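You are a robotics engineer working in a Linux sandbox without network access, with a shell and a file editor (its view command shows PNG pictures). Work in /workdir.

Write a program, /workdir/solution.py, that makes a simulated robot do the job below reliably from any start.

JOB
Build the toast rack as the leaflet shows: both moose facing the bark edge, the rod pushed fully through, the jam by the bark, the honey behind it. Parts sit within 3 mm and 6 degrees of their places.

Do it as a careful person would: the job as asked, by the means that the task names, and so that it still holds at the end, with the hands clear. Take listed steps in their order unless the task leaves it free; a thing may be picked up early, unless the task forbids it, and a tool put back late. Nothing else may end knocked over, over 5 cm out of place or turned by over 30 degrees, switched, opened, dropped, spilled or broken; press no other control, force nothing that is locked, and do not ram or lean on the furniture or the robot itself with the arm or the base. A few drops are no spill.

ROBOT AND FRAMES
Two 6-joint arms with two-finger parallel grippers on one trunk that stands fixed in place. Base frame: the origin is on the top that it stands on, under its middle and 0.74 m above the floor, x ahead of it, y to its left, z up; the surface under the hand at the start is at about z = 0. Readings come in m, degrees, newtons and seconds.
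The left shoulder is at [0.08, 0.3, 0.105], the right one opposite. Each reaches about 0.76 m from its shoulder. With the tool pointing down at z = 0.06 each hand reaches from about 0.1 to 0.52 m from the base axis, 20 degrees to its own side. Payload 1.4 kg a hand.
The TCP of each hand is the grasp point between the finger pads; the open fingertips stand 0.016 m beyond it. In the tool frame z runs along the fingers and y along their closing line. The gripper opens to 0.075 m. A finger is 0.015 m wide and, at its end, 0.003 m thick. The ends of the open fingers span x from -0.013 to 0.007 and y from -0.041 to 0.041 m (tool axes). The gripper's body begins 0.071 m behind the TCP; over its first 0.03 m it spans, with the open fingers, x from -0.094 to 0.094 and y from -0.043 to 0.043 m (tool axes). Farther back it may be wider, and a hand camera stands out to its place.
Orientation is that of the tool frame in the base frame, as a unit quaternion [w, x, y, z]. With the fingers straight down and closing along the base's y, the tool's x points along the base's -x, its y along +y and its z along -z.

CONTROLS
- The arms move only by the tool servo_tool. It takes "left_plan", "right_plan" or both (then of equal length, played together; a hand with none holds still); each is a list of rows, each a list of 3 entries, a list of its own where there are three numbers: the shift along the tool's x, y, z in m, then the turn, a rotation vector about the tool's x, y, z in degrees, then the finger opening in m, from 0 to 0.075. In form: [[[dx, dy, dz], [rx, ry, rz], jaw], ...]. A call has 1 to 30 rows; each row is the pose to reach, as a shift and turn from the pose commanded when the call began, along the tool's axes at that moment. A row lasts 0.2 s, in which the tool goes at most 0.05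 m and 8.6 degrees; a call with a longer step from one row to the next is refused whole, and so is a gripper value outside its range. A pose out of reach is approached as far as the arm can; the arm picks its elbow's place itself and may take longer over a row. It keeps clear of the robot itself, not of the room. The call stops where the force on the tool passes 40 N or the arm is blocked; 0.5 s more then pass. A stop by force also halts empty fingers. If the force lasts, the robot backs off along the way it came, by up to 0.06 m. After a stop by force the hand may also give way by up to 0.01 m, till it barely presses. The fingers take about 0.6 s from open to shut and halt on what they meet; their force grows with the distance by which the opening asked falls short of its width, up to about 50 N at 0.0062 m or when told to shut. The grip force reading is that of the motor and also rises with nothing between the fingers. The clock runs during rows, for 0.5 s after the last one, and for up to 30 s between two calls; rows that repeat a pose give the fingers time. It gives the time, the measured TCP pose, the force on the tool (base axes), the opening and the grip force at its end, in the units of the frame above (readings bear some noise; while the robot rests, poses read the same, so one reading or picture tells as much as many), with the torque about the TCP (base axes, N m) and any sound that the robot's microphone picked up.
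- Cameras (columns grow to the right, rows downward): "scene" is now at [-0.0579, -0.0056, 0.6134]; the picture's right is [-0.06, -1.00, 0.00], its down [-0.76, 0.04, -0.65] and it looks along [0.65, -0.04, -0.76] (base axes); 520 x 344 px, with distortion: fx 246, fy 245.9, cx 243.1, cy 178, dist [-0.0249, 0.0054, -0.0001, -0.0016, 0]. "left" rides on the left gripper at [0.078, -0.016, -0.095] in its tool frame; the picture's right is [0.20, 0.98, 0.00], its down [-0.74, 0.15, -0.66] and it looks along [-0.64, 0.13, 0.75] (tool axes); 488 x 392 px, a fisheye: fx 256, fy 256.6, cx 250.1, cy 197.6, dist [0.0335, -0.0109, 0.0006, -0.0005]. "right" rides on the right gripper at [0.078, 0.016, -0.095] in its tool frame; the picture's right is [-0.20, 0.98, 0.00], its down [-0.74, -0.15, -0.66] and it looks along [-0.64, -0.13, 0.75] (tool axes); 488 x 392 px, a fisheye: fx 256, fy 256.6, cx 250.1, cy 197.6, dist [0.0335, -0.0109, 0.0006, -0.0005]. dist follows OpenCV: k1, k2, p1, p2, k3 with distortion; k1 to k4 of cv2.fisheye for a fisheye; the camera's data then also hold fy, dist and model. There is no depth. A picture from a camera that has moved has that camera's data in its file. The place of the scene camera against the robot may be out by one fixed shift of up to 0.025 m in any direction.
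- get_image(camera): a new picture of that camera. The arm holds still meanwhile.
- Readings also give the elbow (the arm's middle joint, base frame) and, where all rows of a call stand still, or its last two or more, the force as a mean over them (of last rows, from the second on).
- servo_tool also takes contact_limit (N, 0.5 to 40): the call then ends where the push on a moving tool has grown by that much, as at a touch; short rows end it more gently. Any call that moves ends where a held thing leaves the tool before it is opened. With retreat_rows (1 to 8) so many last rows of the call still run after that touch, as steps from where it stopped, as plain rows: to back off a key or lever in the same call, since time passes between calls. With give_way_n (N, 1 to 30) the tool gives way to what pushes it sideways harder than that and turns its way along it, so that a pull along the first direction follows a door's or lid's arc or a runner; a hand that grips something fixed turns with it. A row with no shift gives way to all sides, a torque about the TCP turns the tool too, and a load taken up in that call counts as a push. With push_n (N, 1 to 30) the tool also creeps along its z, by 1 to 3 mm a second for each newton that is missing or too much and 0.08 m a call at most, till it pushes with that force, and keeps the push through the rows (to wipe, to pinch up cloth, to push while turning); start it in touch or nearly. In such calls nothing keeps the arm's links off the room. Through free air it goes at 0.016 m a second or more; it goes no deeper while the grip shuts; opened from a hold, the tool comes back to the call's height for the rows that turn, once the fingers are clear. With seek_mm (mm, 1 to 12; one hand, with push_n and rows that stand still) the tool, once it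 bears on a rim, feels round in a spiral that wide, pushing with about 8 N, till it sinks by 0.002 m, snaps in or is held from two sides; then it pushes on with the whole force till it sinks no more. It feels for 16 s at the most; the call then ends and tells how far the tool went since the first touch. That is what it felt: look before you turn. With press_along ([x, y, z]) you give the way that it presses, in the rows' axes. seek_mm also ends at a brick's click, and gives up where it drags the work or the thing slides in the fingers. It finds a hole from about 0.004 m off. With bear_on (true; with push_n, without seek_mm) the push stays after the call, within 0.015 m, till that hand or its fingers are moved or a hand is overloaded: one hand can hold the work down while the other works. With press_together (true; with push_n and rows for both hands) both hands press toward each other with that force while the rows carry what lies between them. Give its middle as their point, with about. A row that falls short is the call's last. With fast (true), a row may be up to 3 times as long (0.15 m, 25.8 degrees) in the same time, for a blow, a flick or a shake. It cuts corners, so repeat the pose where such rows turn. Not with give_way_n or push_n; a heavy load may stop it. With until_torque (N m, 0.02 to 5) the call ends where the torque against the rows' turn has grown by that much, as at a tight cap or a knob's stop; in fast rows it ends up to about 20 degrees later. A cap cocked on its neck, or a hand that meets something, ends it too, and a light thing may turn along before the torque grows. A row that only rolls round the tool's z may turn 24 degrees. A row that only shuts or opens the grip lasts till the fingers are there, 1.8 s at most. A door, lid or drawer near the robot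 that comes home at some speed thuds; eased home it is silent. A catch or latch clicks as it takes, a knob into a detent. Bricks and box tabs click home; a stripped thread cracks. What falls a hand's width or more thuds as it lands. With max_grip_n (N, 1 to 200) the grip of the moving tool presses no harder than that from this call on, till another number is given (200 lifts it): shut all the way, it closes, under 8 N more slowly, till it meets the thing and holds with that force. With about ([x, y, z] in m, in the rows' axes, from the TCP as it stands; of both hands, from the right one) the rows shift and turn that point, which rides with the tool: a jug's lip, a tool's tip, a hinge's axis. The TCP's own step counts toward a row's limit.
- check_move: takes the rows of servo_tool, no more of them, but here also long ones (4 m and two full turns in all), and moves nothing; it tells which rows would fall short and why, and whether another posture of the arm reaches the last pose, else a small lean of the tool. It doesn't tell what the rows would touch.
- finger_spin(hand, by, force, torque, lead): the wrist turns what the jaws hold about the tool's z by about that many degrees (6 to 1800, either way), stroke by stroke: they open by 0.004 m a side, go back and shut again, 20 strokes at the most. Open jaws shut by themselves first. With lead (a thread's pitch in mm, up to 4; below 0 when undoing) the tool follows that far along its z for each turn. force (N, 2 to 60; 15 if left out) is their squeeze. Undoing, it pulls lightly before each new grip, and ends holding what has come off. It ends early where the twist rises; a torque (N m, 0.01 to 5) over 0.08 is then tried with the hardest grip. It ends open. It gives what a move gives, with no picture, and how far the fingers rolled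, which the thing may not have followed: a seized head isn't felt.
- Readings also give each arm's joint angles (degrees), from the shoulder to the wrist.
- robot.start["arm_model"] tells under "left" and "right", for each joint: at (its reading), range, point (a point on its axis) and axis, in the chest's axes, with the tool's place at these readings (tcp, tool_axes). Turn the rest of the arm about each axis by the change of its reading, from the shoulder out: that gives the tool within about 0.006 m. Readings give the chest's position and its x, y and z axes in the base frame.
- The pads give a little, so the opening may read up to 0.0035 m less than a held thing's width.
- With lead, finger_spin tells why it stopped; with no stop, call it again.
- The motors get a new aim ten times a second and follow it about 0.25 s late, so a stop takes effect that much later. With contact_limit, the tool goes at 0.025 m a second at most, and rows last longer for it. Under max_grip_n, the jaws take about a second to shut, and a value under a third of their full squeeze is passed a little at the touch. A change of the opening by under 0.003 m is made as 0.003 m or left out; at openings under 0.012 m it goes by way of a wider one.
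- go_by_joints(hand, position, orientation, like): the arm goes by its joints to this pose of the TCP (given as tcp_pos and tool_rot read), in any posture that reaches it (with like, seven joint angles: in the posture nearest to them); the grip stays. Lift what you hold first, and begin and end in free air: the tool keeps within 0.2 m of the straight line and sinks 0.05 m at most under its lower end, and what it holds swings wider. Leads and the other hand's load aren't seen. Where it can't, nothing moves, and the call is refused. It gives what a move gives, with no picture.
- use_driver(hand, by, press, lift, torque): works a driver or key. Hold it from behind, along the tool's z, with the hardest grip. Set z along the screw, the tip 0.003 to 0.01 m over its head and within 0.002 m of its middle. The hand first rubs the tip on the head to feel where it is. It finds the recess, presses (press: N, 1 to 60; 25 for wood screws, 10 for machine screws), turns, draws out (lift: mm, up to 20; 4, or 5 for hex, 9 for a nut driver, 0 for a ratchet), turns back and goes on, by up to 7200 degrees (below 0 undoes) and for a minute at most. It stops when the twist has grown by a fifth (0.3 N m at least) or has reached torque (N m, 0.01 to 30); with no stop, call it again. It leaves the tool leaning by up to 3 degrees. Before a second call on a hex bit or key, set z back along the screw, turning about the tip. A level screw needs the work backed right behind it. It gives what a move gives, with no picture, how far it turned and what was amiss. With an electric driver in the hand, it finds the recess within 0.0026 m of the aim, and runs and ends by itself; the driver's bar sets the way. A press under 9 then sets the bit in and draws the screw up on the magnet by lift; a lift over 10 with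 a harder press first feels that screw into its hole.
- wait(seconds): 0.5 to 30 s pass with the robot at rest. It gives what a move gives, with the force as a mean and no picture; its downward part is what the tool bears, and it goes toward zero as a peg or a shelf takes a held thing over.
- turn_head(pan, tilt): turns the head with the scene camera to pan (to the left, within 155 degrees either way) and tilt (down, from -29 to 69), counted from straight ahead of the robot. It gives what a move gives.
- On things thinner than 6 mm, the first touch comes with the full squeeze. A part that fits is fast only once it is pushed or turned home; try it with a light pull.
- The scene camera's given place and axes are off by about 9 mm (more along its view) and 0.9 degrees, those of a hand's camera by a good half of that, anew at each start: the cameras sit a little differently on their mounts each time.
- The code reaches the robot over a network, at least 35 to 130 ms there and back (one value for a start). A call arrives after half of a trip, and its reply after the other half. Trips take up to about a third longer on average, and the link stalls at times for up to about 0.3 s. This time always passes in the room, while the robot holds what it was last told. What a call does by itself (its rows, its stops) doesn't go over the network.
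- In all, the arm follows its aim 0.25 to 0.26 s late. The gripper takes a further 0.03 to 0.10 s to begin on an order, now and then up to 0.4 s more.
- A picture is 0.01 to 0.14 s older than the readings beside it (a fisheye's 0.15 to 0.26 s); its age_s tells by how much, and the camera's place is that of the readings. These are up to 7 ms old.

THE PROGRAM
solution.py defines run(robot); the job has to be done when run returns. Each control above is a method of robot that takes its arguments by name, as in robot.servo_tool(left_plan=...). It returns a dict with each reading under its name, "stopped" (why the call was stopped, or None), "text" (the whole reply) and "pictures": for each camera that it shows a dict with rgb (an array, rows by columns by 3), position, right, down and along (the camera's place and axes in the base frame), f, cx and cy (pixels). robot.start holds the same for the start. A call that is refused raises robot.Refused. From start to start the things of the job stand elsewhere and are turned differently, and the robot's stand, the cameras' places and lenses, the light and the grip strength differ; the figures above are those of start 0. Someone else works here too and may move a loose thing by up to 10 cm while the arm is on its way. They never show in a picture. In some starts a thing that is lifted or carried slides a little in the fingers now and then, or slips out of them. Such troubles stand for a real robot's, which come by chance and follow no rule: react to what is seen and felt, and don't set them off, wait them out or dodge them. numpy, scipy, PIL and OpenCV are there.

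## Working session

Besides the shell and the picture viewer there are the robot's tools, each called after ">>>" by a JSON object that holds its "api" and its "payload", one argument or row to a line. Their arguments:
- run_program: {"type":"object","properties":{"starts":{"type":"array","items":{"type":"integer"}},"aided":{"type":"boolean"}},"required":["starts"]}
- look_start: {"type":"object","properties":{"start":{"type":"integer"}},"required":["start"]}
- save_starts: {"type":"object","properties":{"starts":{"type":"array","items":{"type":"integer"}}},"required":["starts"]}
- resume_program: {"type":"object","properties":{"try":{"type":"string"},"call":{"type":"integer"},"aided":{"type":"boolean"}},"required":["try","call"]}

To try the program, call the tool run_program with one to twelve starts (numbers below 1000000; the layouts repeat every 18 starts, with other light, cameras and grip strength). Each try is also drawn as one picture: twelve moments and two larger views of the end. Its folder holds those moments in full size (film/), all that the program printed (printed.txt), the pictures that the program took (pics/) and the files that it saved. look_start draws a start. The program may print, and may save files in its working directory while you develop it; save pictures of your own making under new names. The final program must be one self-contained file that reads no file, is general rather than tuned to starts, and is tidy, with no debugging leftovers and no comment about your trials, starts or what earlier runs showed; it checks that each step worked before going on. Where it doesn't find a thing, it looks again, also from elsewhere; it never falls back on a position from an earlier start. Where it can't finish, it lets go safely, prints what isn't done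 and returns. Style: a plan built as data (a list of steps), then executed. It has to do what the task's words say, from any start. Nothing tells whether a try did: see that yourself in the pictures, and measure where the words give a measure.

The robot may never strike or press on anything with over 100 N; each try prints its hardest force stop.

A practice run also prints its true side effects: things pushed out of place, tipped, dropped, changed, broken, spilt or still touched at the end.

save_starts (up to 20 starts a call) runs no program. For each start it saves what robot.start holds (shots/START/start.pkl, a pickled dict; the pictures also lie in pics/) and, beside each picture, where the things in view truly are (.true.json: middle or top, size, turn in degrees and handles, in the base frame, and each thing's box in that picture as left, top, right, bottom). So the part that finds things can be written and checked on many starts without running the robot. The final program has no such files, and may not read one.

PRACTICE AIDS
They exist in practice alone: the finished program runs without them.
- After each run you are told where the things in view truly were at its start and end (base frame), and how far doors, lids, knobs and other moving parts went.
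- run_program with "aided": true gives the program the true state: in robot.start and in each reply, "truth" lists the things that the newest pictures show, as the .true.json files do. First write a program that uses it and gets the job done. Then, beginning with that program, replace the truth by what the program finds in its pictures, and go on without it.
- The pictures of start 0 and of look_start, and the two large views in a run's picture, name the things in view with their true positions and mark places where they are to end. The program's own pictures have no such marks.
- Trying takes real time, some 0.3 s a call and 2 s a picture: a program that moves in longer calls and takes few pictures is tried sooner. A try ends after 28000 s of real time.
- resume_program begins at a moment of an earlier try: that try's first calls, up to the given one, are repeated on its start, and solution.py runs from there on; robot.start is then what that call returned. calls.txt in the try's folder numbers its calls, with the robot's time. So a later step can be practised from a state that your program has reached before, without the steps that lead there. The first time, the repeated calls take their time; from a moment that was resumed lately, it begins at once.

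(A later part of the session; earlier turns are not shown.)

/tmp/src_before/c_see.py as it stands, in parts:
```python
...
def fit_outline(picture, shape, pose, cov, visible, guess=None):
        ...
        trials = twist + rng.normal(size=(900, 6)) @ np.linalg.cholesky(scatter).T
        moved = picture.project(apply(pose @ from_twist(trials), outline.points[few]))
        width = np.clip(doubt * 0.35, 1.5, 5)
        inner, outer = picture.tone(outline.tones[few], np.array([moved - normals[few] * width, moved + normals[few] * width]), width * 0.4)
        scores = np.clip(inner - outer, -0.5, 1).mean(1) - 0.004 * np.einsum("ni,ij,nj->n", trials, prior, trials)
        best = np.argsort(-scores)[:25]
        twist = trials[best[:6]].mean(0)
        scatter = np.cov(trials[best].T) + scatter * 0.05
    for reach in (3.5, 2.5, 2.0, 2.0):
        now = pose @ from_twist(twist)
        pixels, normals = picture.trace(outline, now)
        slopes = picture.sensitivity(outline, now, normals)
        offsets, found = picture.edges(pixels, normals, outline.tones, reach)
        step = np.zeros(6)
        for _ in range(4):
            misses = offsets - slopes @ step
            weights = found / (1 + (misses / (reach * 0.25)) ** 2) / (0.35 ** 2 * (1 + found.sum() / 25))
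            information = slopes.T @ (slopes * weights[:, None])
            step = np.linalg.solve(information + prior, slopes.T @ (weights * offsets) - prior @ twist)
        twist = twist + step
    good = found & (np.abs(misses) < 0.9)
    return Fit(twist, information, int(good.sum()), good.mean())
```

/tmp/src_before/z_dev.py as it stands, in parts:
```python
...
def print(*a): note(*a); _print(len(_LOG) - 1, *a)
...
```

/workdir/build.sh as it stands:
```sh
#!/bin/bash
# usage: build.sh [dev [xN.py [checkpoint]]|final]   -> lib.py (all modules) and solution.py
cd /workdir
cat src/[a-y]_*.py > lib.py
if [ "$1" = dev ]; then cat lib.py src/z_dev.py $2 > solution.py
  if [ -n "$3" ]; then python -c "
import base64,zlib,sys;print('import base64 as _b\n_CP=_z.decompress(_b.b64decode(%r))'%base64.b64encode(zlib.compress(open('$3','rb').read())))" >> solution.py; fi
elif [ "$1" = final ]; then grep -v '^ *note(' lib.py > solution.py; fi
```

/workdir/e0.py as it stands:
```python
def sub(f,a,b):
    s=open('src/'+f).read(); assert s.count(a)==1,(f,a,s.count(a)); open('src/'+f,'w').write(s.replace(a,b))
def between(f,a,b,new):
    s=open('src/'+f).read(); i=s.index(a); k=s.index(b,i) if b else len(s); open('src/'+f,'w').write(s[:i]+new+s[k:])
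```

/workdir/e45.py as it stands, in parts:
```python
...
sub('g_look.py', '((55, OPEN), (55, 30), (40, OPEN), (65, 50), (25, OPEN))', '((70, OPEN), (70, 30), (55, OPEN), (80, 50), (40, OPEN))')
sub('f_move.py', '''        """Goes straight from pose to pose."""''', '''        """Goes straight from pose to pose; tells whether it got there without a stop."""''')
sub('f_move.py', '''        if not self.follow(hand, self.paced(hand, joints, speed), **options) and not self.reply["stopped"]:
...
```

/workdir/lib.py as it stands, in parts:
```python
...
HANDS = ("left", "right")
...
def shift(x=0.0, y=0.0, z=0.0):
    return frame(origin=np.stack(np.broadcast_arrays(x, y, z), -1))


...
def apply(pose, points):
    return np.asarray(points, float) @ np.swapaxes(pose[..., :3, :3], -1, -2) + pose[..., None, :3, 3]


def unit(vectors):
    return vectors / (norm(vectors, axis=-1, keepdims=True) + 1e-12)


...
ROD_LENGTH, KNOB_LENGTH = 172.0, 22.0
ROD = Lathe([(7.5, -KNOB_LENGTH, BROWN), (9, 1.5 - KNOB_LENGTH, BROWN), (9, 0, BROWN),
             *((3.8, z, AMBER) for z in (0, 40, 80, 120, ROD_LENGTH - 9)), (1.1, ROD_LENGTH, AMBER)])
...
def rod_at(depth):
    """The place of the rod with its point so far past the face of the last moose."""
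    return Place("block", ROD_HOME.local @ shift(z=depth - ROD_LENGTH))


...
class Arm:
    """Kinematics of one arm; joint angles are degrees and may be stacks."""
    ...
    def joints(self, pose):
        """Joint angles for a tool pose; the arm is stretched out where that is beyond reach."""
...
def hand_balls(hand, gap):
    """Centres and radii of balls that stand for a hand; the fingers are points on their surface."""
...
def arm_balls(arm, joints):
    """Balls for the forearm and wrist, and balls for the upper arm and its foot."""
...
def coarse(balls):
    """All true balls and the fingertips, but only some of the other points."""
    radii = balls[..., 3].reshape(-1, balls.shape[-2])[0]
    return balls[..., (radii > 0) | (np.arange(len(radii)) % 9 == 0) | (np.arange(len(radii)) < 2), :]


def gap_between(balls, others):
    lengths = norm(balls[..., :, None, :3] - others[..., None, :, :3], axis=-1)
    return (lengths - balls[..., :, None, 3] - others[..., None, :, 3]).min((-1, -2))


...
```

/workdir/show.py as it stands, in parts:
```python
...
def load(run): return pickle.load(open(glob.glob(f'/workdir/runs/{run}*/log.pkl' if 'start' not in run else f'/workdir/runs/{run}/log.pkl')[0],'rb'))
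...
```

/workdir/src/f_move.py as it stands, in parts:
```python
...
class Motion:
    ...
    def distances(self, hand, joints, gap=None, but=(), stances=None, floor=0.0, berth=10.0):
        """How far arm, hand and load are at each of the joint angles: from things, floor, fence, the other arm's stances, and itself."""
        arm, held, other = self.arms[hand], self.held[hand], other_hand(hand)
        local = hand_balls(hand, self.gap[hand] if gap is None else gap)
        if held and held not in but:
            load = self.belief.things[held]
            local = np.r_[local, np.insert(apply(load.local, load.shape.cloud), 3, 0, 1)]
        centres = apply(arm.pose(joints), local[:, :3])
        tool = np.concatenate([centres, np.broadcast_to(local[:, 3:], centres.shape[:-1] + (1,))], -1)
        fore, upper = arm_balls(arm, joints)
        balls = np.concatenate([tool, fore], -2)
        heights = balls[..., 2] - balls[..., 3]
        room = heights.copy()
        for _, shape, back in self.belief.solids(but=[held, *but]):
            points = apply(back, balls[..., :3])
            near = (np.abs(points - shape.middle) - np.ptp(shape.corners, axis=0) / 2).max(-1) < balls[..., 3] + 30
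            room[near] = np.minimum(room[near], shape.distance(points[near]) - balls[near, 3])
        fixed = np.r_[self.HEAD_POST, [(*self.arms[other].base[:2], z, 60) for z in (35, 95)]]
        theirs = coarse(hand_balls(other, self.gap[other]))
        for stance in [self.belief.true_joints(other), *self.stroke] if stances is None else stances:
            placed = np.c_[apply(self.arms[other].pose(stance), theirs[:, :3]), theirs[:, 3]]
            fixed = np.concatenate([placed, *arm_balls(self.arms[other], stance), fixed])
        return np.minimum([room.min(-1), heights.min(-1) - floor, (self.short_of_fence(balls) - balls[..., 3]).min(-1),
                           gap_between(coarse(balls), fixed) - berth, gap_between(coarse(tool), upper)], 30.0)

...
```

View /workdir/v/b.png

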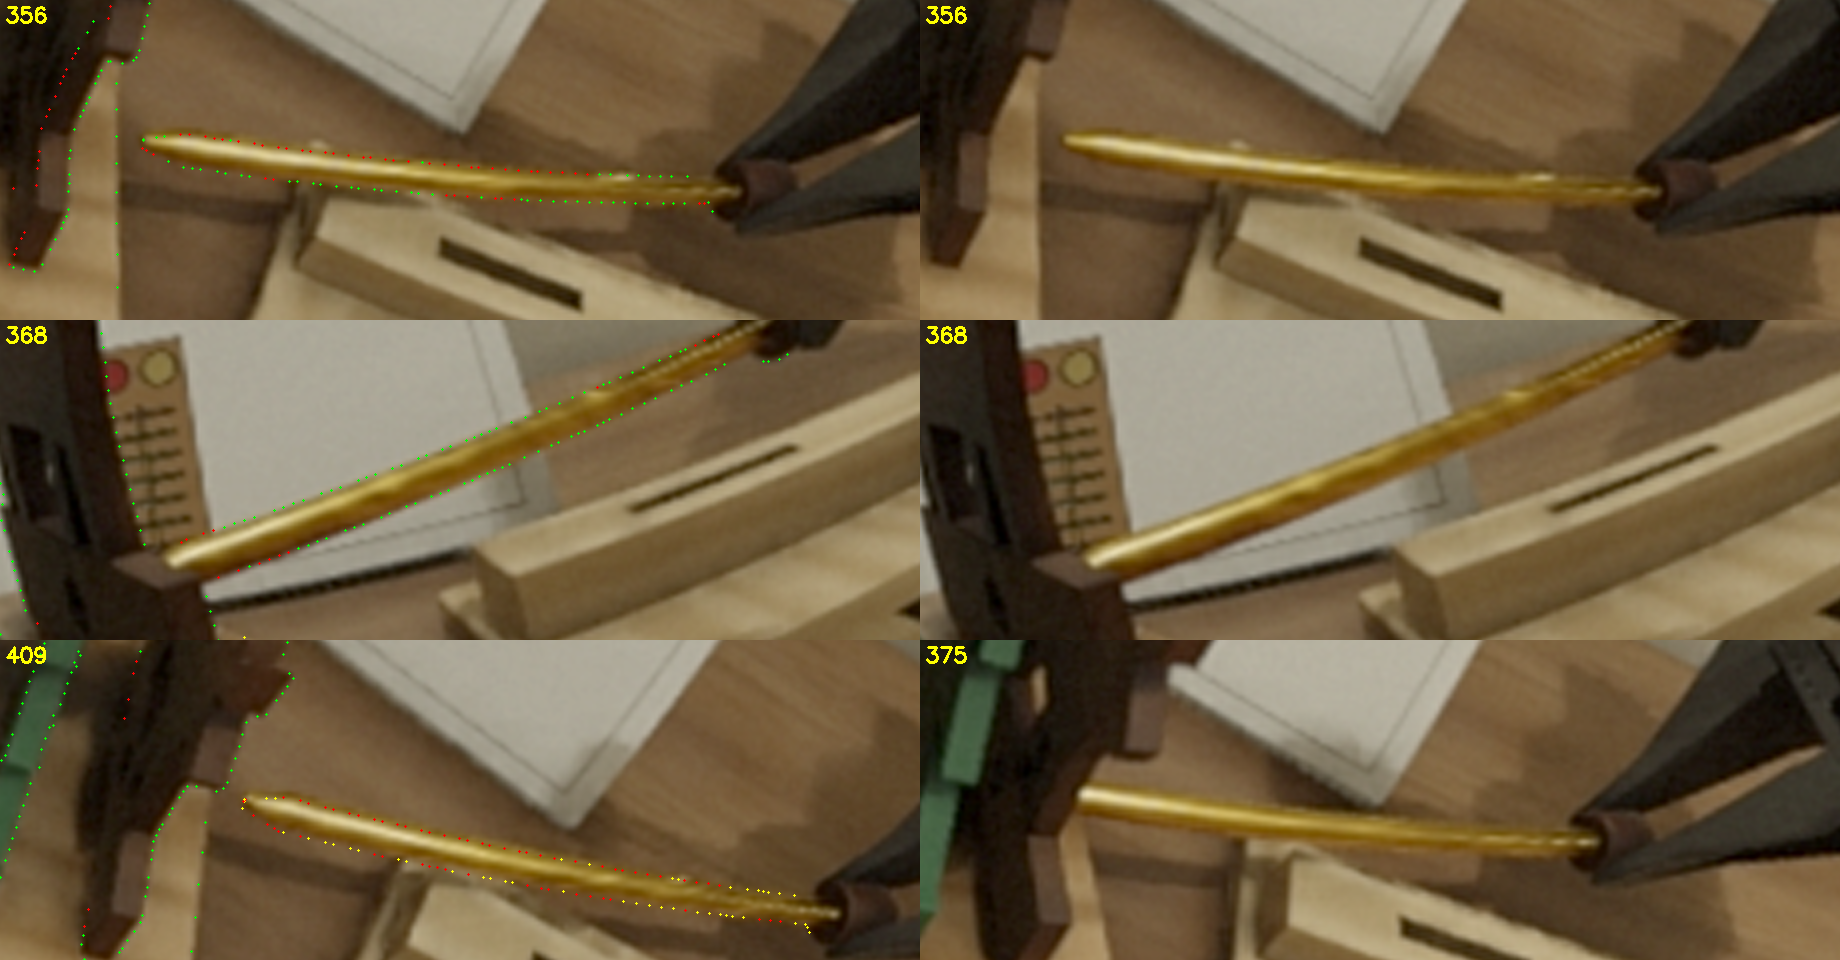

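View /workdir/v/c.png

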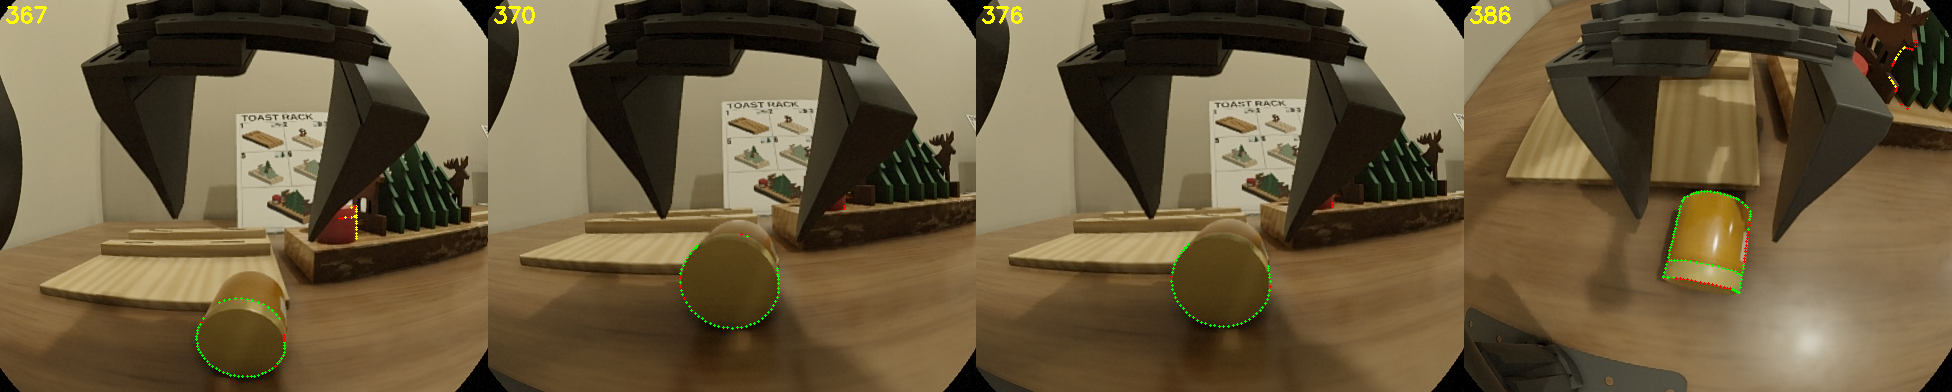

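```bash
cd /workdir; cat > t42.py <<'E'
from lib import *
from show import load
np.set_printoptions(precision=1,suppress=True,linewidth=200)
D=load('036_start88'); st=D['log'][0][2]; arm=Arm(st,'left'); print(arm.low,arm.high)
for e in D['ev']:
    if e['kind']=='fit' and e['pic'] in (367,376) and e['name']=='honey':
        P=e['poses']['left']; q=arm.joints(P); b=hand_balls('left',68); c=np.c_[apply(P,b[:,:3]),b[:,3]]
        print(e['pic'],q,'\n',P[:3]); print('camera ball',c[-5],'wrist',c[-8:-5]); fore,upper=arm_balls(arm,q); print('lowest',c[np.argsort(c[:,2]-c[:,3])[:2]],'to upper',gap_between(coarse(c),upper),gap_between(coarse(c),upper[:4]))
E
python t42.py; python - <<'E'
import cv2
im=cv2.imread('/workdir/runs/035_start85/film/'+sorted(__import__('os').listdir('/workdir/runs/035_start85/film'))[0]); print(im.shape, sorted(__import__('os').listdir('/workdir/runs/036_start88/film')))
E
```

```text
[-148.   -88.     2.   -85.5    3.  -118. ] [173.  118.  175.   85.5 177.  118. ]
367 [ 85.3 -34.9 141.1  73.9 135.5  76.3] 
 [[ -0.7   0.1   0.7 157.5]
 [  0.2   1.    0.1 197.6]
 [ -0.7   0.2  -0.7  89.8]]
camera ball [  6.4 189.5 101.3  25. ] wrist [[102.9 182.4 204.3  32. ]
 [ 85.1 180.9 221.8  32. ]
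 [ 67.3 179.4 239.4  32. ]]
lowest [[160.5 163.8  68.    0. ]
 [162.  165.9  68.7   0. ]] to upper 21.280842584120393 21.280842584120393
376 [ 85.  -34.3 148.5  65.6 135.6  74.8] 
 [[ -0.7   0.1   0.7 158.5]
 [  0.2   1.    0.1 199.7]
 [ -0.7   0.2  -0.7  56.7]]
camera ball [  7.3 193.3  68.   25. ] wrist [[103.6 183.6 171.   32. ]
 [ 85.8 182.1 188.5  32. ]
 [ 68.  180.6 206.   32. ]]
lowest [[161.2 166.2  34.5   0. ]
 [162.7 168.3  35.2   0. ]] to upper 4.803669682578871 4.803669682578871
(400, 640, 3) ['00_0s.png', '01_28s.png', '02_53s.png', '03_94s.png', '04_129s.png', '05_163s.png', '06_206s.png', '07_264s.png', '08_331s.png', '09_459s.png', '10_569s.png', '11_669s.png']
```

View /workdir/runs/036_start88/film/10_569s.png

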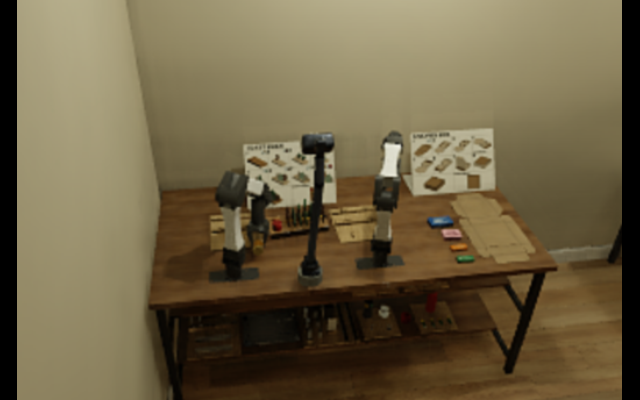

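```bash
cd /workdir; cat > t42.py <<'E'
from lib import *
from show import load
import glob,pickle
np.set_printoptions(precision=1,suppress=True,linewidth=200)
D=load('036_start88'); st=D['log'][0][2]; arm=Arm(st,'left')
def pair(hand,arm,P,gap):
    q=arm.joints(P); b=hand_balls(hand,gap); c=coarse(np.c_[apply(P,b[:,:3]),b[:,3]]); _,u=arm_balls(arm,q)
    d=norm(c[:,None,:3]-u[None,:,:3],axis=-1)-c[:,None,3]-u[None,:,3]; i,k=np.unravel_index(d.argmin(),d.shape); return d.min(),coarse(b)[i],c[i],k,u[k]
for e in D['ev']:
    if e['kind']=='fit' and e['pic']==376 and e['name']=='honey':
        P=e['poses']['left']; print(pair('left',arm,P,68)); print(pair('left',arm,P@shift(22,-7,23),68))
out=[]
for f in sorted(glob.glob('runs/03[36]_*/log.pkl')+glob.glob('runs/02[5-9]_*/log.pkl')):
    D=pickle.load(open(f,'rb')); st=D['log'][0][2]
    if 'arm_model' not in st: continue
    arms={h:Arm(st,h) for h in HANDS}; best={}
    seen=set()
    for e in D['ev']:
        if e['kind']=='fit' and e['pic'] not in seen:
            seen.add(e['pic']); h=e['hand']; r=pair(h,arms[h],e['poses'][h],e['gap'][h])
            if r[0]<16: out.append((round(r[0],1),f[5:17],e['pic'],h,e['name'],r[1],r[3]))
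for o in sorted(out,key=lambda o:o[0])[:30]: print(*o)
E
python t42.py
```

```text
(np.float64(4.803669682578871), array([ -7.,  36., -85.,  19.]), array([106.3, 228.4, 127.6,  19. ]), np.int64(3), array([ 62. , 280.1, 105. ,  48. ]))
(np.float64(2.8985989477191794), array([ -7.,  36., -85.,  19.]), array([106.7, 227.3,  95. ,  19. ]), np.int64(3), array([ 62. , 280.1, 105. ,  48. ]))
4.8 036_start88/ 376 left honey [ -7.  36. -85.  19.] 3
5.7 036_start88/ 373 left honey [ -7.  36. -85.  19.] 3
5.8 036_start88/ 370 left honey [ -7.  36. -85.  19.] 3
6.5 029_start109 732 right rod [  96.   19. -116.   25.] 3
7.7 029_start109 861 left jam [ -7.  36. -85.  19.] 3
9.0 033_start73/ 297 right rod [  96.   19. -116.   25.] 3
9.1 025_start66/ 392 left jam [  96.  -19. -116.   25.] 5
10.0 025_start64/ 455 left jam [  96.  -19. -116.   25.] 5
10.4 029_start109 729 right rod [  96.   19. -116.   25.] 3
10.4 036_start91/ 299 right rod [  96.   19. -116.   25.] 3
10.9 029_start109 437 left block [  96.  -19. -116.   25.] 3
11.3 025_start65/ 461 left jam [  96.  -19. -116.   25.] 5
11.8 025_start60/ 466 left jam [  6.9 -59.2 -56.2   0. ] 3
11.9 029_start109 440 left block [  96.  -19. -116.   25.] 3
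12.1 033_start78/ 393 left jam [  6.9 -58.9 -56.2   0. ] 3
12.2 028_start101 518 left jam [  96.  -19. -116.   25.] 5
12.4 025_start60/ 469 left jam [  6.9 -59.2 -56.2   0. ] 3
13.7 025_start63/ 441 left honey [  96.  -19. -116.   25.] 6
15.0 033_start72/ 382 left jam [  96.  -19. -116.   25.] 5
```

```bash
cd /workdir; python - <<'E'
from e0 import *
sub('f_move.py','gap_between(coarse(tool), upper)], 30.0)','gap_between(coarse(tool), upper) - 5], 30.0)')
E
./build.sh; (python t8.py 0 1 2 3 4 5 6 7 8 > t8a.new 2>&1 &  python t8.py 9 10 11 12 13 14 15 16 17 > t8b.new 2>&1; wait); diff <(cat t8a.new t8b.new | sed 's/cpu [0-9]* rows [0-9]*//') <(cat t8a.base t8b.base| sed 's/cpu [0-9]* rows [0-9]*//'); cat t10.py | head -50
```

```text
11c11
< 10  l1.00 r1.00 r1.00 r1.00 r1.00 r1.00 l1.00 r0.95 l0.69 l0.80
---
> 10  l1.00 r1.00 r1.00 r1.00 r1.00 r1.00 l1.00 r0.95 l0.80 l0.80
"""offline: plan from simulated falls"""
from t8 import *
import collections
F=pickle.load(open('falls0.pkl','rb'))+pickle.load(open('falls1.pkl','rb'))
_c={}
def setup(f):
    n=f['n']
    if n not in _c:
        j=make(n)
        for h in HANDS: j.stand_by(h)
        _c.clear(); _c[n]=j,j.belief.copy(),dict(j.robot.r),dict(j.robot.P)
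    j,b0,r,P=_c[n]; j.belief.adopt(b0.copy()); j.robot.r=dict(r); j.robot.P=dict(P); j.held={h:None for h in HANDS}; j.asked={h:OPEN for h in HANDS}; j.parked={h:True for h in HANDS}; j.missing=set(); j.stroke=[]
    j.misgrips.clear()
    for h in HANDS: j.robot.r[h+'_finger_gap']=0.075
    j.W.update({h:0 for h in HANDS}); j.read(j.robot.r); b=j.belief
    for k,(p,l) in f['things'].items(): b.things[k].parent,b.things[k].local=p,l
    b.things[f['name']].parent,b.things[f['name']].local=None,f['pose']
    return j
def attitude(f):
    P=f['pose']; s=PARTS[f['name']]; ax=P[2,1] if isinstance(s,Prism) else P[2,2]; z=apply(P,s.corners)[:,2]
    return round(float(np.degrees(np.arccos(min(1,abs(ax)))))),round(z.min()),round(z.max())
if __name__=='__main__':
    res={}; ids=eval(sys.argv[2]) if len(sys.argv)>2 else range(len(F))
    for i in ids:
        f=F[i]; j=setup(f); NOTES.clear(); step=PLAN[f['step']]; t=time.process_time(); r='ok'
        tr=None; j.find_parts=lambda:j.missing.clear()
        for k in range(4):
            try:
                if tr: NOTES.append(('drag',)); j.recover(tr)
                step.action(j,*step.arguments); r='ok'; break
            except Trouble as e: r=str(e); tr=e
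        first=[a for a in NOTES if a[0]=='take'][:1]
        if r=='ok' and first and first[0][1]!=f['name']: r='twin'
        res[i]=r
        print(i,f['n'],f['name'],attitude(f),f'cpu {time.process_time()-t:.0f}',' '.join((f"{a[3][0]}:w{a[6]:.0f}" if a[0]=='take' else ("pass" if a[1] else "down") if a[0]=='pass' else '!') for a in NOTES if a[0] in('take','pass','drag')),r,flush=True)
    pickle.dump(res,open(sys.argv[1],'wb')); print(collections.Counter(res.values()))
```

```bash
cd /workdir; cat > t43.py <<'E'
from lib import *
import pickle,glob
np.set_printoptions(precision=1,suppress=True,linewidth=200)
for f in sorted(glob.glob('runs/036_*/log.pkl')+glob.glob('runs/033_*/log.pkl')+glob.glob('runs/025_*/log.pkl')):
    D=pickle.load(open(f,'rb')); ev=D['ev']; rod=blk=None; hist=[]
    for i,e in enumerate(ev):
        if e['kind']=='fit' and not e['trial']:
            if e['name']=='rod': rod=e['poses']
            if e['name']=='block': blk=e['poses']['block']
            last=e['poses']
        if e['kind']=='note' and e['text'].startswith('helper'): nh=e['text'].count('rod')
        if e['kind']=='note' and e['text'].startswith('rod ['): pre=(rod,blk,e['text'])
        if e['kind']=='note' and e['text'].startswith('rod 20 '):
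            r,b,t=pre; h=min(HANDS,key=lambda h:norm(r[h][:3,3]-r['rod'][:3,3])); local=inv(r[h])@r['rod']
            p0=apply(inv(b@rod_at(ROD_LENGTH).local)@r['rod'],[(0,0,ROD_LENGTH)])[0]; p1=apply(inv(b@rod_at(ROD_LENGTH).local)@last[h]@local,[(0,0,ROD_LENGTH)])[0]
            print(f[5:16],h[0],'views',nh,'before',p0,'after',p1,e['text'])
E
python t43.py
```

```text
025_start56 r views 2 before [ 0.5 -0.5 -5.9] after [-2.1 -1.  19. ] rod 20 19.04 [-0.5, -1.6, -0.9]
025_start58 r views 2 before [ 0.4  0.5 -6.7] after [-1.   0.1 20.4] rod 20 20.39 [-0.9, -0.5, -1.0]
025_start59 r views 2 before [ 0.3  0.4 -4.2] after [-0.5 -1.1 19.4] rod 20 19.45 [0.3, -0.6, -0.7]
025_start60 r views 2 before [ 1.2  0.2 -5.5] after [-1.9 -0.3 17.3] rod 20 17.29 [0.0, -0.3, -1.8]
025_start61 r views 2 before [-0.7  0.8 -6.3] after [-1.  -0.2 19.4] rod 20 19.42 [-0.1, -0.9, -0.6]
025_start62 r views 2 before [ 1.1 -0.6 -5.5] after [-1.5  0.1 18.8] rod 20 18.74 [0.8, -0.2, -0.6]
025_start63 r views 2 before [-0.5  1.  -6. ] after [-0.4 -0.6 19.2] rod 20 19.23 [-0.5, -0.4, -1.3]
025_start64 r views 1 before [-0.7  0.4 -7. ] after [ 0.2 -0.9 20.8] rod 20 20.81 [1.7, -0.2, -0.8]
025_start65 r views 2 before [-0.6  0.9 -6.2] after [ 0.7 -0.7 20.9] rod 20 20.89 [-0.2, -0.2, -0.5]
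025_start66 r views 2 before [ 0.2 -0.5 -6.3] after [-0.7 -0.1 18.5] rod 20 18.45 [-0.6, 0.9, -0.7]
025_start67 r views 2 before [ 0.1 -0.3 -7.1] after [ 5.  13.   6.1] rod 20 6.29 [3.5, -5.8, 0.3]
025_start67 r views 1 before [-1.1  0.5 -6.1] after [-2.  -1.7 20. ] rod 20 19.97 [1.6, -0.3, -0.4]
033_start68 r views 2 before [ 0.1  0.9 -5.6] after [ 0.7 -0.4 20.1] rod 20 20.03 [0.9, -0.5, -1.3]
033_start69 r views 3 before [-0.2 -0.3 -6.5] after [-0.1  1.5 20.6] rod 20 20.58 [-0.9, -0.3, -0.4]
033_start70 r views 2 before [ 0.8 -0.1 -6.3] after [-1.   0.8 17.6] rod 20 17.65 [1.0, -0.7, -0.3]
033_start71 r views 2 before [-0.6  0.3 -5.9] after [-1.3 -0.6 19.1] rod 20 19.06 [-0.4, 0.2, -1.3]
033_start72 r views 2 before [-0.8  1.  -5.9] after [-0.3  1.1 20. ] rod 20 20.0 [0.9, 0.1, -0.5]
033_start73 r views 2 before [ 0.1 -0.4 -5.5] after [-1.8  1.1 16.2] rod 20 16.22 [-0.1, -1.2, -1.2]
033_start74 r views 3 before [ 0.   1.  -4.9] after [-1.3  1.  18. ] rod 20 18.02 [-1.2, -1.6, -0.4]
033_start75 r views 3 before [-0.2 -1.2 -6.2] after [-0.7  0.4 18.8] rod 20 18.83 [-0.6, -0.8, -1.4]
033_start76 r views 3 before [ 0.4  0.2 -5.1] after [-0.6  1.9 15.6] rod 20 15.61 [-1.7, -0.4, -0.9]
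033_start77 r views 3 before [-0.7  0.3 -7.3] after [-0.7  0.3 21.2] rod 20 21.23 [1.1, 1.7, -0.7]
033_start78 r views 3 before [-0.2  0.9 -6.1] after [ 0.2  0.6 17.4] rod 20 17.38 [-0.2, -1.1, -0.6]
033_start79 r views 3 before [-0.4 -0.7 -5.4] after [ 1.2 -0.1 18.3] rod 20 18.26 [0.0, -1.3, -1.5]
036_start85 r views 2 before [-0.5 -0.3 -5.4] after [ 2.1 15.3  6.2] rod 20 6.45 [2.3, -5.8, 0.6]
036_start85 r views 1 before [ 0.8 -0.6 -6.3] after [-0.4 -1.1 20. ] rod 20 20.0 [1.7, -0.2, -1.4]
036_start88 r views 2 before [ 0.1 -0.  -5.4] after [-0.7  1.  17.1] rod 20 17.09 [1.2, -0.7, -1.0]
036_start91 r views 3 before [-0.7  1.  -5.3] after [ 0.2 -1.  18.8] rod 20 18.83 [-0.6, -0.9, -0.9]
```

```bash
cd /workdir; cat > t44.py <<'E'
from lib import *
import pickle,glob
np.set_printoptions(precision=1,suppress=True,linewidth=200)
oth={}
for f in sorted(glob.glob('runs/036_*/log.pkl')+glob.glob('runs/033_*/log.pkl')+glob.glob('runs/025_*/log.pkl')):
    D=pickle.load(open(f,'rb')); row=[]; on=False
    for e in D['ev']:
        if e['kind']=='note' and e['text'].startswith('take rod'): on=True
        if e['kind']=='note' and e['text'].startswith('rod 20'): on=False
        if e['kind']=='fit' and not e['trial'] and 'off' in e and e['found'].sum()>15:
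            m=np.mean(e['off'][e['found']])
            if e['ok']: oth.setdefault(e['name'].split()[-1],[]).append(m)
            if on and e['name']=='rod' and e['hand']=='left':
                ray=unit(apply(e['pose'],[(0,0,130)])[0])@e['pose'][:3,:3]; tw=e['fit'][0]; d=(tw[:3]+np.cross(tw[3:],(0,0,172)))@ray
                row.append(f"{m:.2f}/{d:+.1f}")
    print(f[5:16],int(f.split('start')[1].split('/')[0])%18,' '.join(row))
for k,v in oth.items(): print(k,len(v),np.round([np.mean(v),np.std(v)],2).tolist())
E
python t44.py
```

```text
025_start56 2 -0.02/-3.0 0.15/+3.0 -0.05/+0.2 0.09/-0.3 0.18/-0.4
025_start57 3 
025_start58 4 -0.02/+1.5 0.32/+0.6 0.32/-0.1
025_start59 5 0.06/-3.8 0.12/+2.0 0.05/-0.3
025_start60 6 -0.24/-0.6 -0.26/+3.9 -0.19/+0.1 -0.21/+0.2
025_start61 7 0.05/-1.6 -0.18/+3.3 -0.21/+0.4 -0.30/+0.5 -0.22/+0.3
025_start62 8 0.25/+2.7 -0.13/+3.1 -0.18/+0.3 -0.19/+0.4
025_start63 9 0.20/-2.5 -0.19/+3.3 -0.14/+0.3 -0.14/+0.4
025_start64 10 0.06/+2.3 0.07/+0.9 -0.08/+0.5 -0.11/+0.5 0.11/+0.5
025_start65 11 -0.26/-0.4 -0.16/+6.3 -0.20/+0.6 -0.10/+0.4
025_start66 12 0.10/-4.2 0.13/+3.9 0.24/-0.2 0.17/+0.0
025_start67 13 0.12/+0.8 0.21/+0.6 0.04/-0.8 0.34/-1.5 0.44/-2.0 0.33/-0.3 0.45/-1.9 0.28/-0.9 0.39/-1.3 -0.28/+2.4 0.06/+0.3 -0.10/+0.4
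033_start68 14 0.11/+2.3 -0.21/+6.2 0.25/+0.3 0.08/-0.3 0.20/+0.3
033_start69 15 0.22/-11.0 0.15/-0.6 0.10/+1.0 0.22/-0.3 0.22/-0.5
033_start70 16 -0.66/+2.4 -0.15/-3.3 -0.39/+0.7 -0.24/+0.4 -0.08/+0.2 -0.11/+0.6
033_start71 17 -0.20/+0.5 0.06/+2.5 0.02/+0.2 0.02/-0.3 0.04/+0.1
033_start72 0 0.20/+2.9 -0.12/+4.2 -0.25/+0.2 -0.22/+0.3
033_start73 1 0.20/-0.7 -0.44/-5.5 -0.41/-3.5 -0.09/+0.2 -0.12/+0.1
033_start74 2 0.21/-5.7 0.25/+2.3 -0.17/+0.5 0.03/-0.1 0.15/-0.2
033_start75 3 0.23/-9.2 0.09/-0.0 -0.02/+1.5 0.09/+0.1
033_start76 4 0.14/-6.7 0.20/-2.1 0.02/+0.5 -0.25/+0.2 0.05/+0.3
033_start77 5 0.13/+1.7 -0.22/+5.0 0.26/+0.0 0.15/-0.5
033_start78 6 0.01/-2.3 0.17/+1.9 0.10/+2.2 0.02/-0.1 0.09/-0.1
033_start79 7 0.11/+1.4 -0.20/+5.2 0.14/-0.1 0.08/-0.2 0.14/-0.5 -0.06/-0.0 0.00/-0.1
036_start85 13 -0.67/+6.8 0.29/-1.3 0.36/-1.0 0.40/-0.9 0.40/-1.0
036_start88 16 -0.49/+5.2 -0.16/+0.4 0.04/+0.4 0.05/+0.2
036_start91 1 0.31/-1.2 0.04/+1.5 -0.02/+0.4 0.00/+0.2 -0.03/+0.3
left 54 [0.029999999329447746, 0.019999999552965164]
right 54 [0.029999999329447746, 0.019999999552965164]
block 1823 [0.009999999776482582, 0.10999999940395355]
moose 2164 [0.03999999910593033, 0.10999999940395355]
fir 3986 [-0.0, 0.11999999731779099]
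board 96 [-0.3100000023841858, 0.10999999940395355]
rod 438 [0.029999999329447746, 0.17000000178813934]
jam 313 [-0.07999999821186066, 0.12999999523162842]
honey 183 [-0.019999999552965164, 0.12999999523162842]
```

```bash
cd /workdir; python - <<'E'
from e0 import *
sub('c_see.py','''        step = np.zeros(6)
        for _ in range(4):
            misses = offsets - slopes @ step
            weights = found / (1 + (misses / (reach * 0.25)) ** 2) / (0.35 ** 2 * (1 + found.sum() / 25))
            information = slopes.T @ (slopes * weights[:, None])
            step = np.linalg.solve(information + prior, slopes.T @ (weights * offsets) - prior @ twist)
''','''        step, swell = np.zeros(6), 0.0
        for _ in range(4):
            misses = offsets - slopes @ step - swell
            weights = found / (1 + (misses / (reach * 0.25)) ** 2) / (0.35 ** 2 * (1 + found.sum() / 25))
            pooled = weights * shine / (weights.sum() * shine + 1)
            weighted = (slopes - pooled @ slopes).T * weights
            information = weighted @ slopes
            step = np.linalg.solve(information + prior, weighted @ offsets - prior @ twist)
            swell = pooled @ (offsets - slopes @ step)
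''')
sub('c_see.py','''    for reach in (3.5, 2.5, 2.0, 2.0):
''','''    # The shiny rod looks thicker or thinner by what is behind it, so its outline may swell all round with this variance.
    shine = 0.6 ** 2 * (shape is ROD)
    for reach in (3.5, 2.5, 2.0, 2.0):
''')
E
./build.sh dev x0.py
```

```text
(no output)
```

>>> {"api": "run_program", "payload": {
  "starts": [67,85,88,73]
}}

```text
start 67: the program ran to its end; ended at 691 s after 443 calls; force stops 0; side effects: none; picture: runs/037_start67/film.png
truly, at the start (base frame, m): slotted maple block middle [0.332, 0.011, 0.017], turned -64.0 degrees; moose end panel middle [0.34, 0.351, 0.065], turned -90.0 degrees; small fir divider middle [0.33, -0.216, 0.058], turned -86.0 degrees; medium fir divider middle [0.415, -0.21, 0.068], turned -86.0 degrees; tall fir divider middle [0.426, 0.235, 0.078], turned -90.0 degrees; medium fir divider middle [0.422, -0.326, 0.068], turned -86.0 degrees; small fir divider middle [0.337, -0.331, 0.058], turned -86.0 degrees; moose end panel middle [0.341, 0.235, 0.065], turned -90.0 degrees; brass tie rod middle [0.235, -0.28, 0.027], turned -86.0 degrees; mini jam jar middle [0.264, 0.204, 0.035], turned -145.0 degrees; mini honey jar middle [0.383, 0.31, 0.035], turned -177.0 degrees; moose parts board middle [0.336, 0.293, 0.013], turned -90.0 degrees; fir parts board middle [0.329, -0.274, 0.014], turned -86.0 degrees; leaflet middle [0.6, 0.004, 0.133], turned -95.0 degrees; cracker pack middle [0.28, -0.637, 0.011], turned -88.0 degrees; marshmallow pack middle [0.18, -0.653, 0.012], turned -94.0 degrees
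truly, at the end (base frame, m): slotted maple block middle [0.332, 0.011, 0.017], turned -64.0 degrees; moose end panel middle [0.314, 0.05, 0.073], turned 25.0 degrees; small fir divider middle [0.371, -0.067, 0.066], turned -154.0 degrees; medium fir divider middle [0.36, -0.043, 0.076], turned -154.0 degrees; tall fir divider middle [0.349, -0.02, 0.086], turned -154.0 degrees; medium fir divider middle [0.337, 0.004, 0.076], turned 26.0 degrees; small fir divider middle [0.325, 0.027, 0.066], turned 26.0 degrees; moose end panel middle [0.382, -0.09, 0.073], turned 26.0 degrees; brass tie rod middle [0.351, -0.025, 0.044], turned -64.0 degrees; mini jam jar middle [0.264, 0.087, 0.045], turned -90.0 degrees; mini honey jar middle [0.316, 0.113, 0.045], turned 117.0 degrees; moose parts board middle [0.336, 0.293, 0.013], turned -90.0 degrees; fir parts board middle [0.329, -0.274, 0.014], turned -86.0 degrees; cracker pack middle [0.28, -0.637, 0.011], turned -88.0 degrees; marshmallow pack middle [0.18, -0.653, 0.012], turned -94.0 degrees; milk chocolate middle [0.095, -0.655, 0.008], turned -87.0 degrees
443 The toast rack is built.
cpu 47 calls 444 time 691

start 85: the program ran to its end; ended at 758 s after 477 calls; force stops 0; side effects: none; picture: runs/037_start85/film.png
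truly, at the start (base frame, m): slotted maple block middle [0.332, 0.011, 0.017], turned -64.0 degrees; moose end panel middle [0.34, 0.351, 0.065], turned -90.0 degrees; small fir divider middle [0.33, -0.216, 0.058], turned -86.0 degrees; medium fir divider middle [0.415, -0.21, 0.068], turned -86.0 degrees; tall fir divider middle [0.426, 0.235, 0.078], turned -90.0 degrees; medium fir divider middle [0.422, -0.326, 0.068], turned -86.0 degrees; small fir divider middle [0.337, -0.331, 0.058], turned -86.0 degrees; moose end panel middle [0.341, 0.235, 0.065], turned -90.0 degrees; brass tie rod middle [0.235, -0.28, 0.027], turned -86.0 degrees; mini jam jar middle [0.264, 0.204, 0.035], turned -145.0 degrees; mini honey jar middle [0.383, 0.31, 0.035], turned -177.0 degrees; moose parts board middle [0.336, 0.293, 0.013], turned -90.0 degrees; fir parts board middle [0.329, -0.274, 0.014], turned -86.0 degrees; leaflet middle [0.6, 0.004, 0.133], turned -95.0 degrees; cracker pack middle [0.28, -0.637, 0.011], turned -88.0 degrees; marshmallow pack middle [0.18, -0.653, 0.012], turned -94.0 degrees
truly, at the end (base frame, m): slotted maple block middle [0.332, 0.011, 0.017], turned -64.0 degrees; moose end panel middle [0.314, 0.05, 0.073], turned 26.0 degrees; small fir divider middle [0.371, -0.067, 0.066], turned -154.0 degrees; medium fir divider middle [0.359, -0.043, 0.076], turned -154.0 degrees; tall fir divider middle [0.348, -0.02, 0.086], turned -154.0 degrees; medium fir divider middle [0.337, 0.004, 0.076], turned 26.0 degrees; small fir divider middle [0.326, 0.027, 0.066], turned 26.0 degrees; moose end panel middle [0.382, -0.09, 0.073], turned 26.0 degrees; brass tie rod middle [0.351, -0.025, 0.044], turned -64.0 degrees; mini jam jar middle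 [0.265, 0.087, 0.045], turned -50.0 degrees; mini honey jar middle [0.317, 0.113, 0.045], turned 178.0 degrees; fir parts board middle [0.329, -0.274, 0.014], turned -86.0 degrees; moose parts board middle [0.336, 0.293, 0.013], turned -90.0 degrees; cracker pack middle [0.28, -0.637, 0.011], turned -88.0 degrees; marshmallow pack middle [0.18, -0.653, 0.012], turned -94.0 degrees; milk chocolate middle [0.095, -0.655, 0.008], turned -87.0 degrees
477 The toast rack is built.
cpu 52 calls 478 time 758

start 88: the program ran to its end; ended at 731 s after 455 calls; force stops 0; side effects: none; picture: runs/037_start88/film.png
truly, at the start (base frame, m): slotted maple block middle [0.338, 0.009, 0.017], turned -84.0 degrees; moose end panel middle [0.349, 0.337, 0.065], turned -90.0 degrees; small fir divider middle [0.329, -0.215, 0.058], turned -88.0 degrees; medium fir divider middle [0.414, -0.211, 0.068], turned -88.0 degrees; tall fir divider middle [0.435, 0.221, 0.078], turned -90.0 degrees; medium fir divider middle [0.419, -0.327, 0.068], turned -88.0 degrees; small fir divider middle [0.334, -0.331, 0.058], turned -88.0 degrees; moose end panel middle [0.35, 0.221, 0.065], turned -90.0 degrees; brass tie rod middle [0.233, -0.277, 0.027], turned -88.0 degrees; mini jam jar middle [0.298, 0.361, 0.035], turned 76.0 degrees; mini honey jar middle [0.172, 0.194, 0.022], turned -96.0 degrees; moose parts board middle [0.345, 0.279, 0.013], turned -90.0 degrees; fir parts board middle [0.327, -0.273, 0.014], turned -88.0 degrees; leaflet middle [0.605, 0.007, 0.133], turned -90.0 degrees; cracker pack middle [0.28, -0.637, 0.011], turned -88.0 degrees; marshmallow pack middle [0.18, -0.653, 0.012], turned -94.0 degrees
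truly, at the end (base frame, m): slotted maple block middle [0.337, 0.009, 0.017], turned -84.0 degrees; moose end panel middle [0.334, 0.051, 0.073], turned 6.0 degrees; small fir divider middle [0.348, -0.078, 0.066], turned -174.0 degrees; medium fir divider middle [0.345, -0.052, 0.076], turned -174.0 degrees; tall fir divider middle [0.342, -0.026, 0.086], turned 6.0 degrees; medium fir divider middle [0.34, 0.0, 0.076], turned 6.0 degrees; small fir divider middle [0.337, 0.025, 0.066], turned 6.0 degrees; moose end panel middle [0.35, -0.103, 0.073], turned 6.0 degrees; brass tie rod middle [0.343, -0.032, 0.044], turned -84.0 degrees; mini jam jar middle [0.299, 0.103, 0.045], turned 152.0 degrees; mini honey jar middle [0.358, 0.109, 0.045], turned 42.0 degrees; moose parts board middle [0.345, 0.279, 0.013], turned -90.0 degrees; fir parts board middle [0.327, -0.273, 0.014], turned -88.0 degrees; cracker pack middle [0.28, -0.637, 0.011], turned -88.0 degrees; marshmallow pack middle [0.18, -0.653, 0.012], turned -94.0 degrees; milk chocolate middle [0.095, -0.655, 0.008], turned -87.0 degrees
455 The toast rack is built.
cpu 54 calls 456 time 731

start 73: the program ran to its end; ended at 685 s after 444 calls; force stops 0; side effects: none; picture: runs/037_start73/film.png
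truly, at the start (base frame, m): slotted maple block middle [0.275, 0.168, 0.017], turned -97.0 degrees; moose end panel middle [0.29, 0.498, 0.065], turned -90.0 degrees; small fir divider middle [0.271, -0.069, 0.058], turned -96.0 degrees; medium fir divider middle [0.356, -0.078, 0.068], turned -96.0 degrees; tall fir divider middle [0.375, 0.382, 0.078], turned -90.0 degrees; medium fir divider middle [0.344, -0.193, 0.068], turned -96.0 degrees; small fir divider middle [0.259, -0.184, 0.058], turned -96.0 degrees; moose end panel middle [0.29, 0.382, 0.065], turned -90.0 degrees; brass tie rod middle [0.166, -0.116, 0.027], turned -96.0 degrees; mini jam jar middle [0.222, 0.419, 0.035], turned 60.0 degrees; mini honey jar middle [0.434, 0.419, 0.029], turned -171.0 degrees; moose parts board middle [0.285, 0.44, 0.013], turned -90.0 degrees; fir parts board middle [0.26, -0.126, 0.014], turned -96.0 degrees; cracker pack middle [0.23, -0.487, 0.011], turned -88.0 degrees; brown pizza box left lid wing middle [0.333, -0.612, 0.002], turned to 0.0 degrees (shut 90.0, open 0.0); marshmallow pack middle [0.13, -0.503, 0.012], turned -94.0 degrees
truly, at the end (base frame, m): slotted maple block middle [0.275, 0.168, 0.017], turned -97.0 degrees; moose end panel middle [0.263, 0.056, 0.073], turned -7.0 degrees; small fir divider middle [0.279, 0.185, 0.066], turned -7.0 degrees; medium fir divider middle [0.269, 0.107, 0.076], turned -7.0 degrees; tall fir divider middle [0.272, 0.133, 0.086], turned 173.0 degrees; medium fir divider middle [0.276, 0.159, 0.076], turned -7.0 degrees; small fir divider middle [0.266, 0.081, 0.066], turned 173.0 degrees; moose end panel middle [0.282, 0.21, 0.073], turned -7.0 degrees; brass tie rod middle [0.272, 0.127, 0.044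], turned -97.0 degrees; mini jam jar middle [0.26, 0.268, 0.045], turned 84.0 degrees; mini honey jar middle [0.317, 0.261, 0.045], turned -127.0 degrees; moose parts board middle [0.285, 0.44, 0.013], turned -90.0 degrees; cracker pack middle [0.23, -0.487, 0.011], turned -88.0 degrees; marshmallow pack middle [0.13, -0.503, 0.012], turned -94.0 degrees; brown pizza box left back ear middle [0.226, -0.602, 0.002], turned to 0.0 degrees (shut 90.0, open 0.0); brown pizza box left lid wing middle [0.333, -0.612, 0.002], turned to 0.0 degrees (shut 90.0, open 0.0)
truly, parts that move: brown pizza box left lid wing turns from 90 (shut) to 0 (open) degrees: 0 at the start, 0 to 0 on the way, 0 at the end; brown pizza box left back ear turns from 90 (shut) to 0 (open) degrees: 0 at the start, 0 to 0 on the way, 0 at the end
444 The toast rack is built.
cpu 45 calls 445 time 685
```

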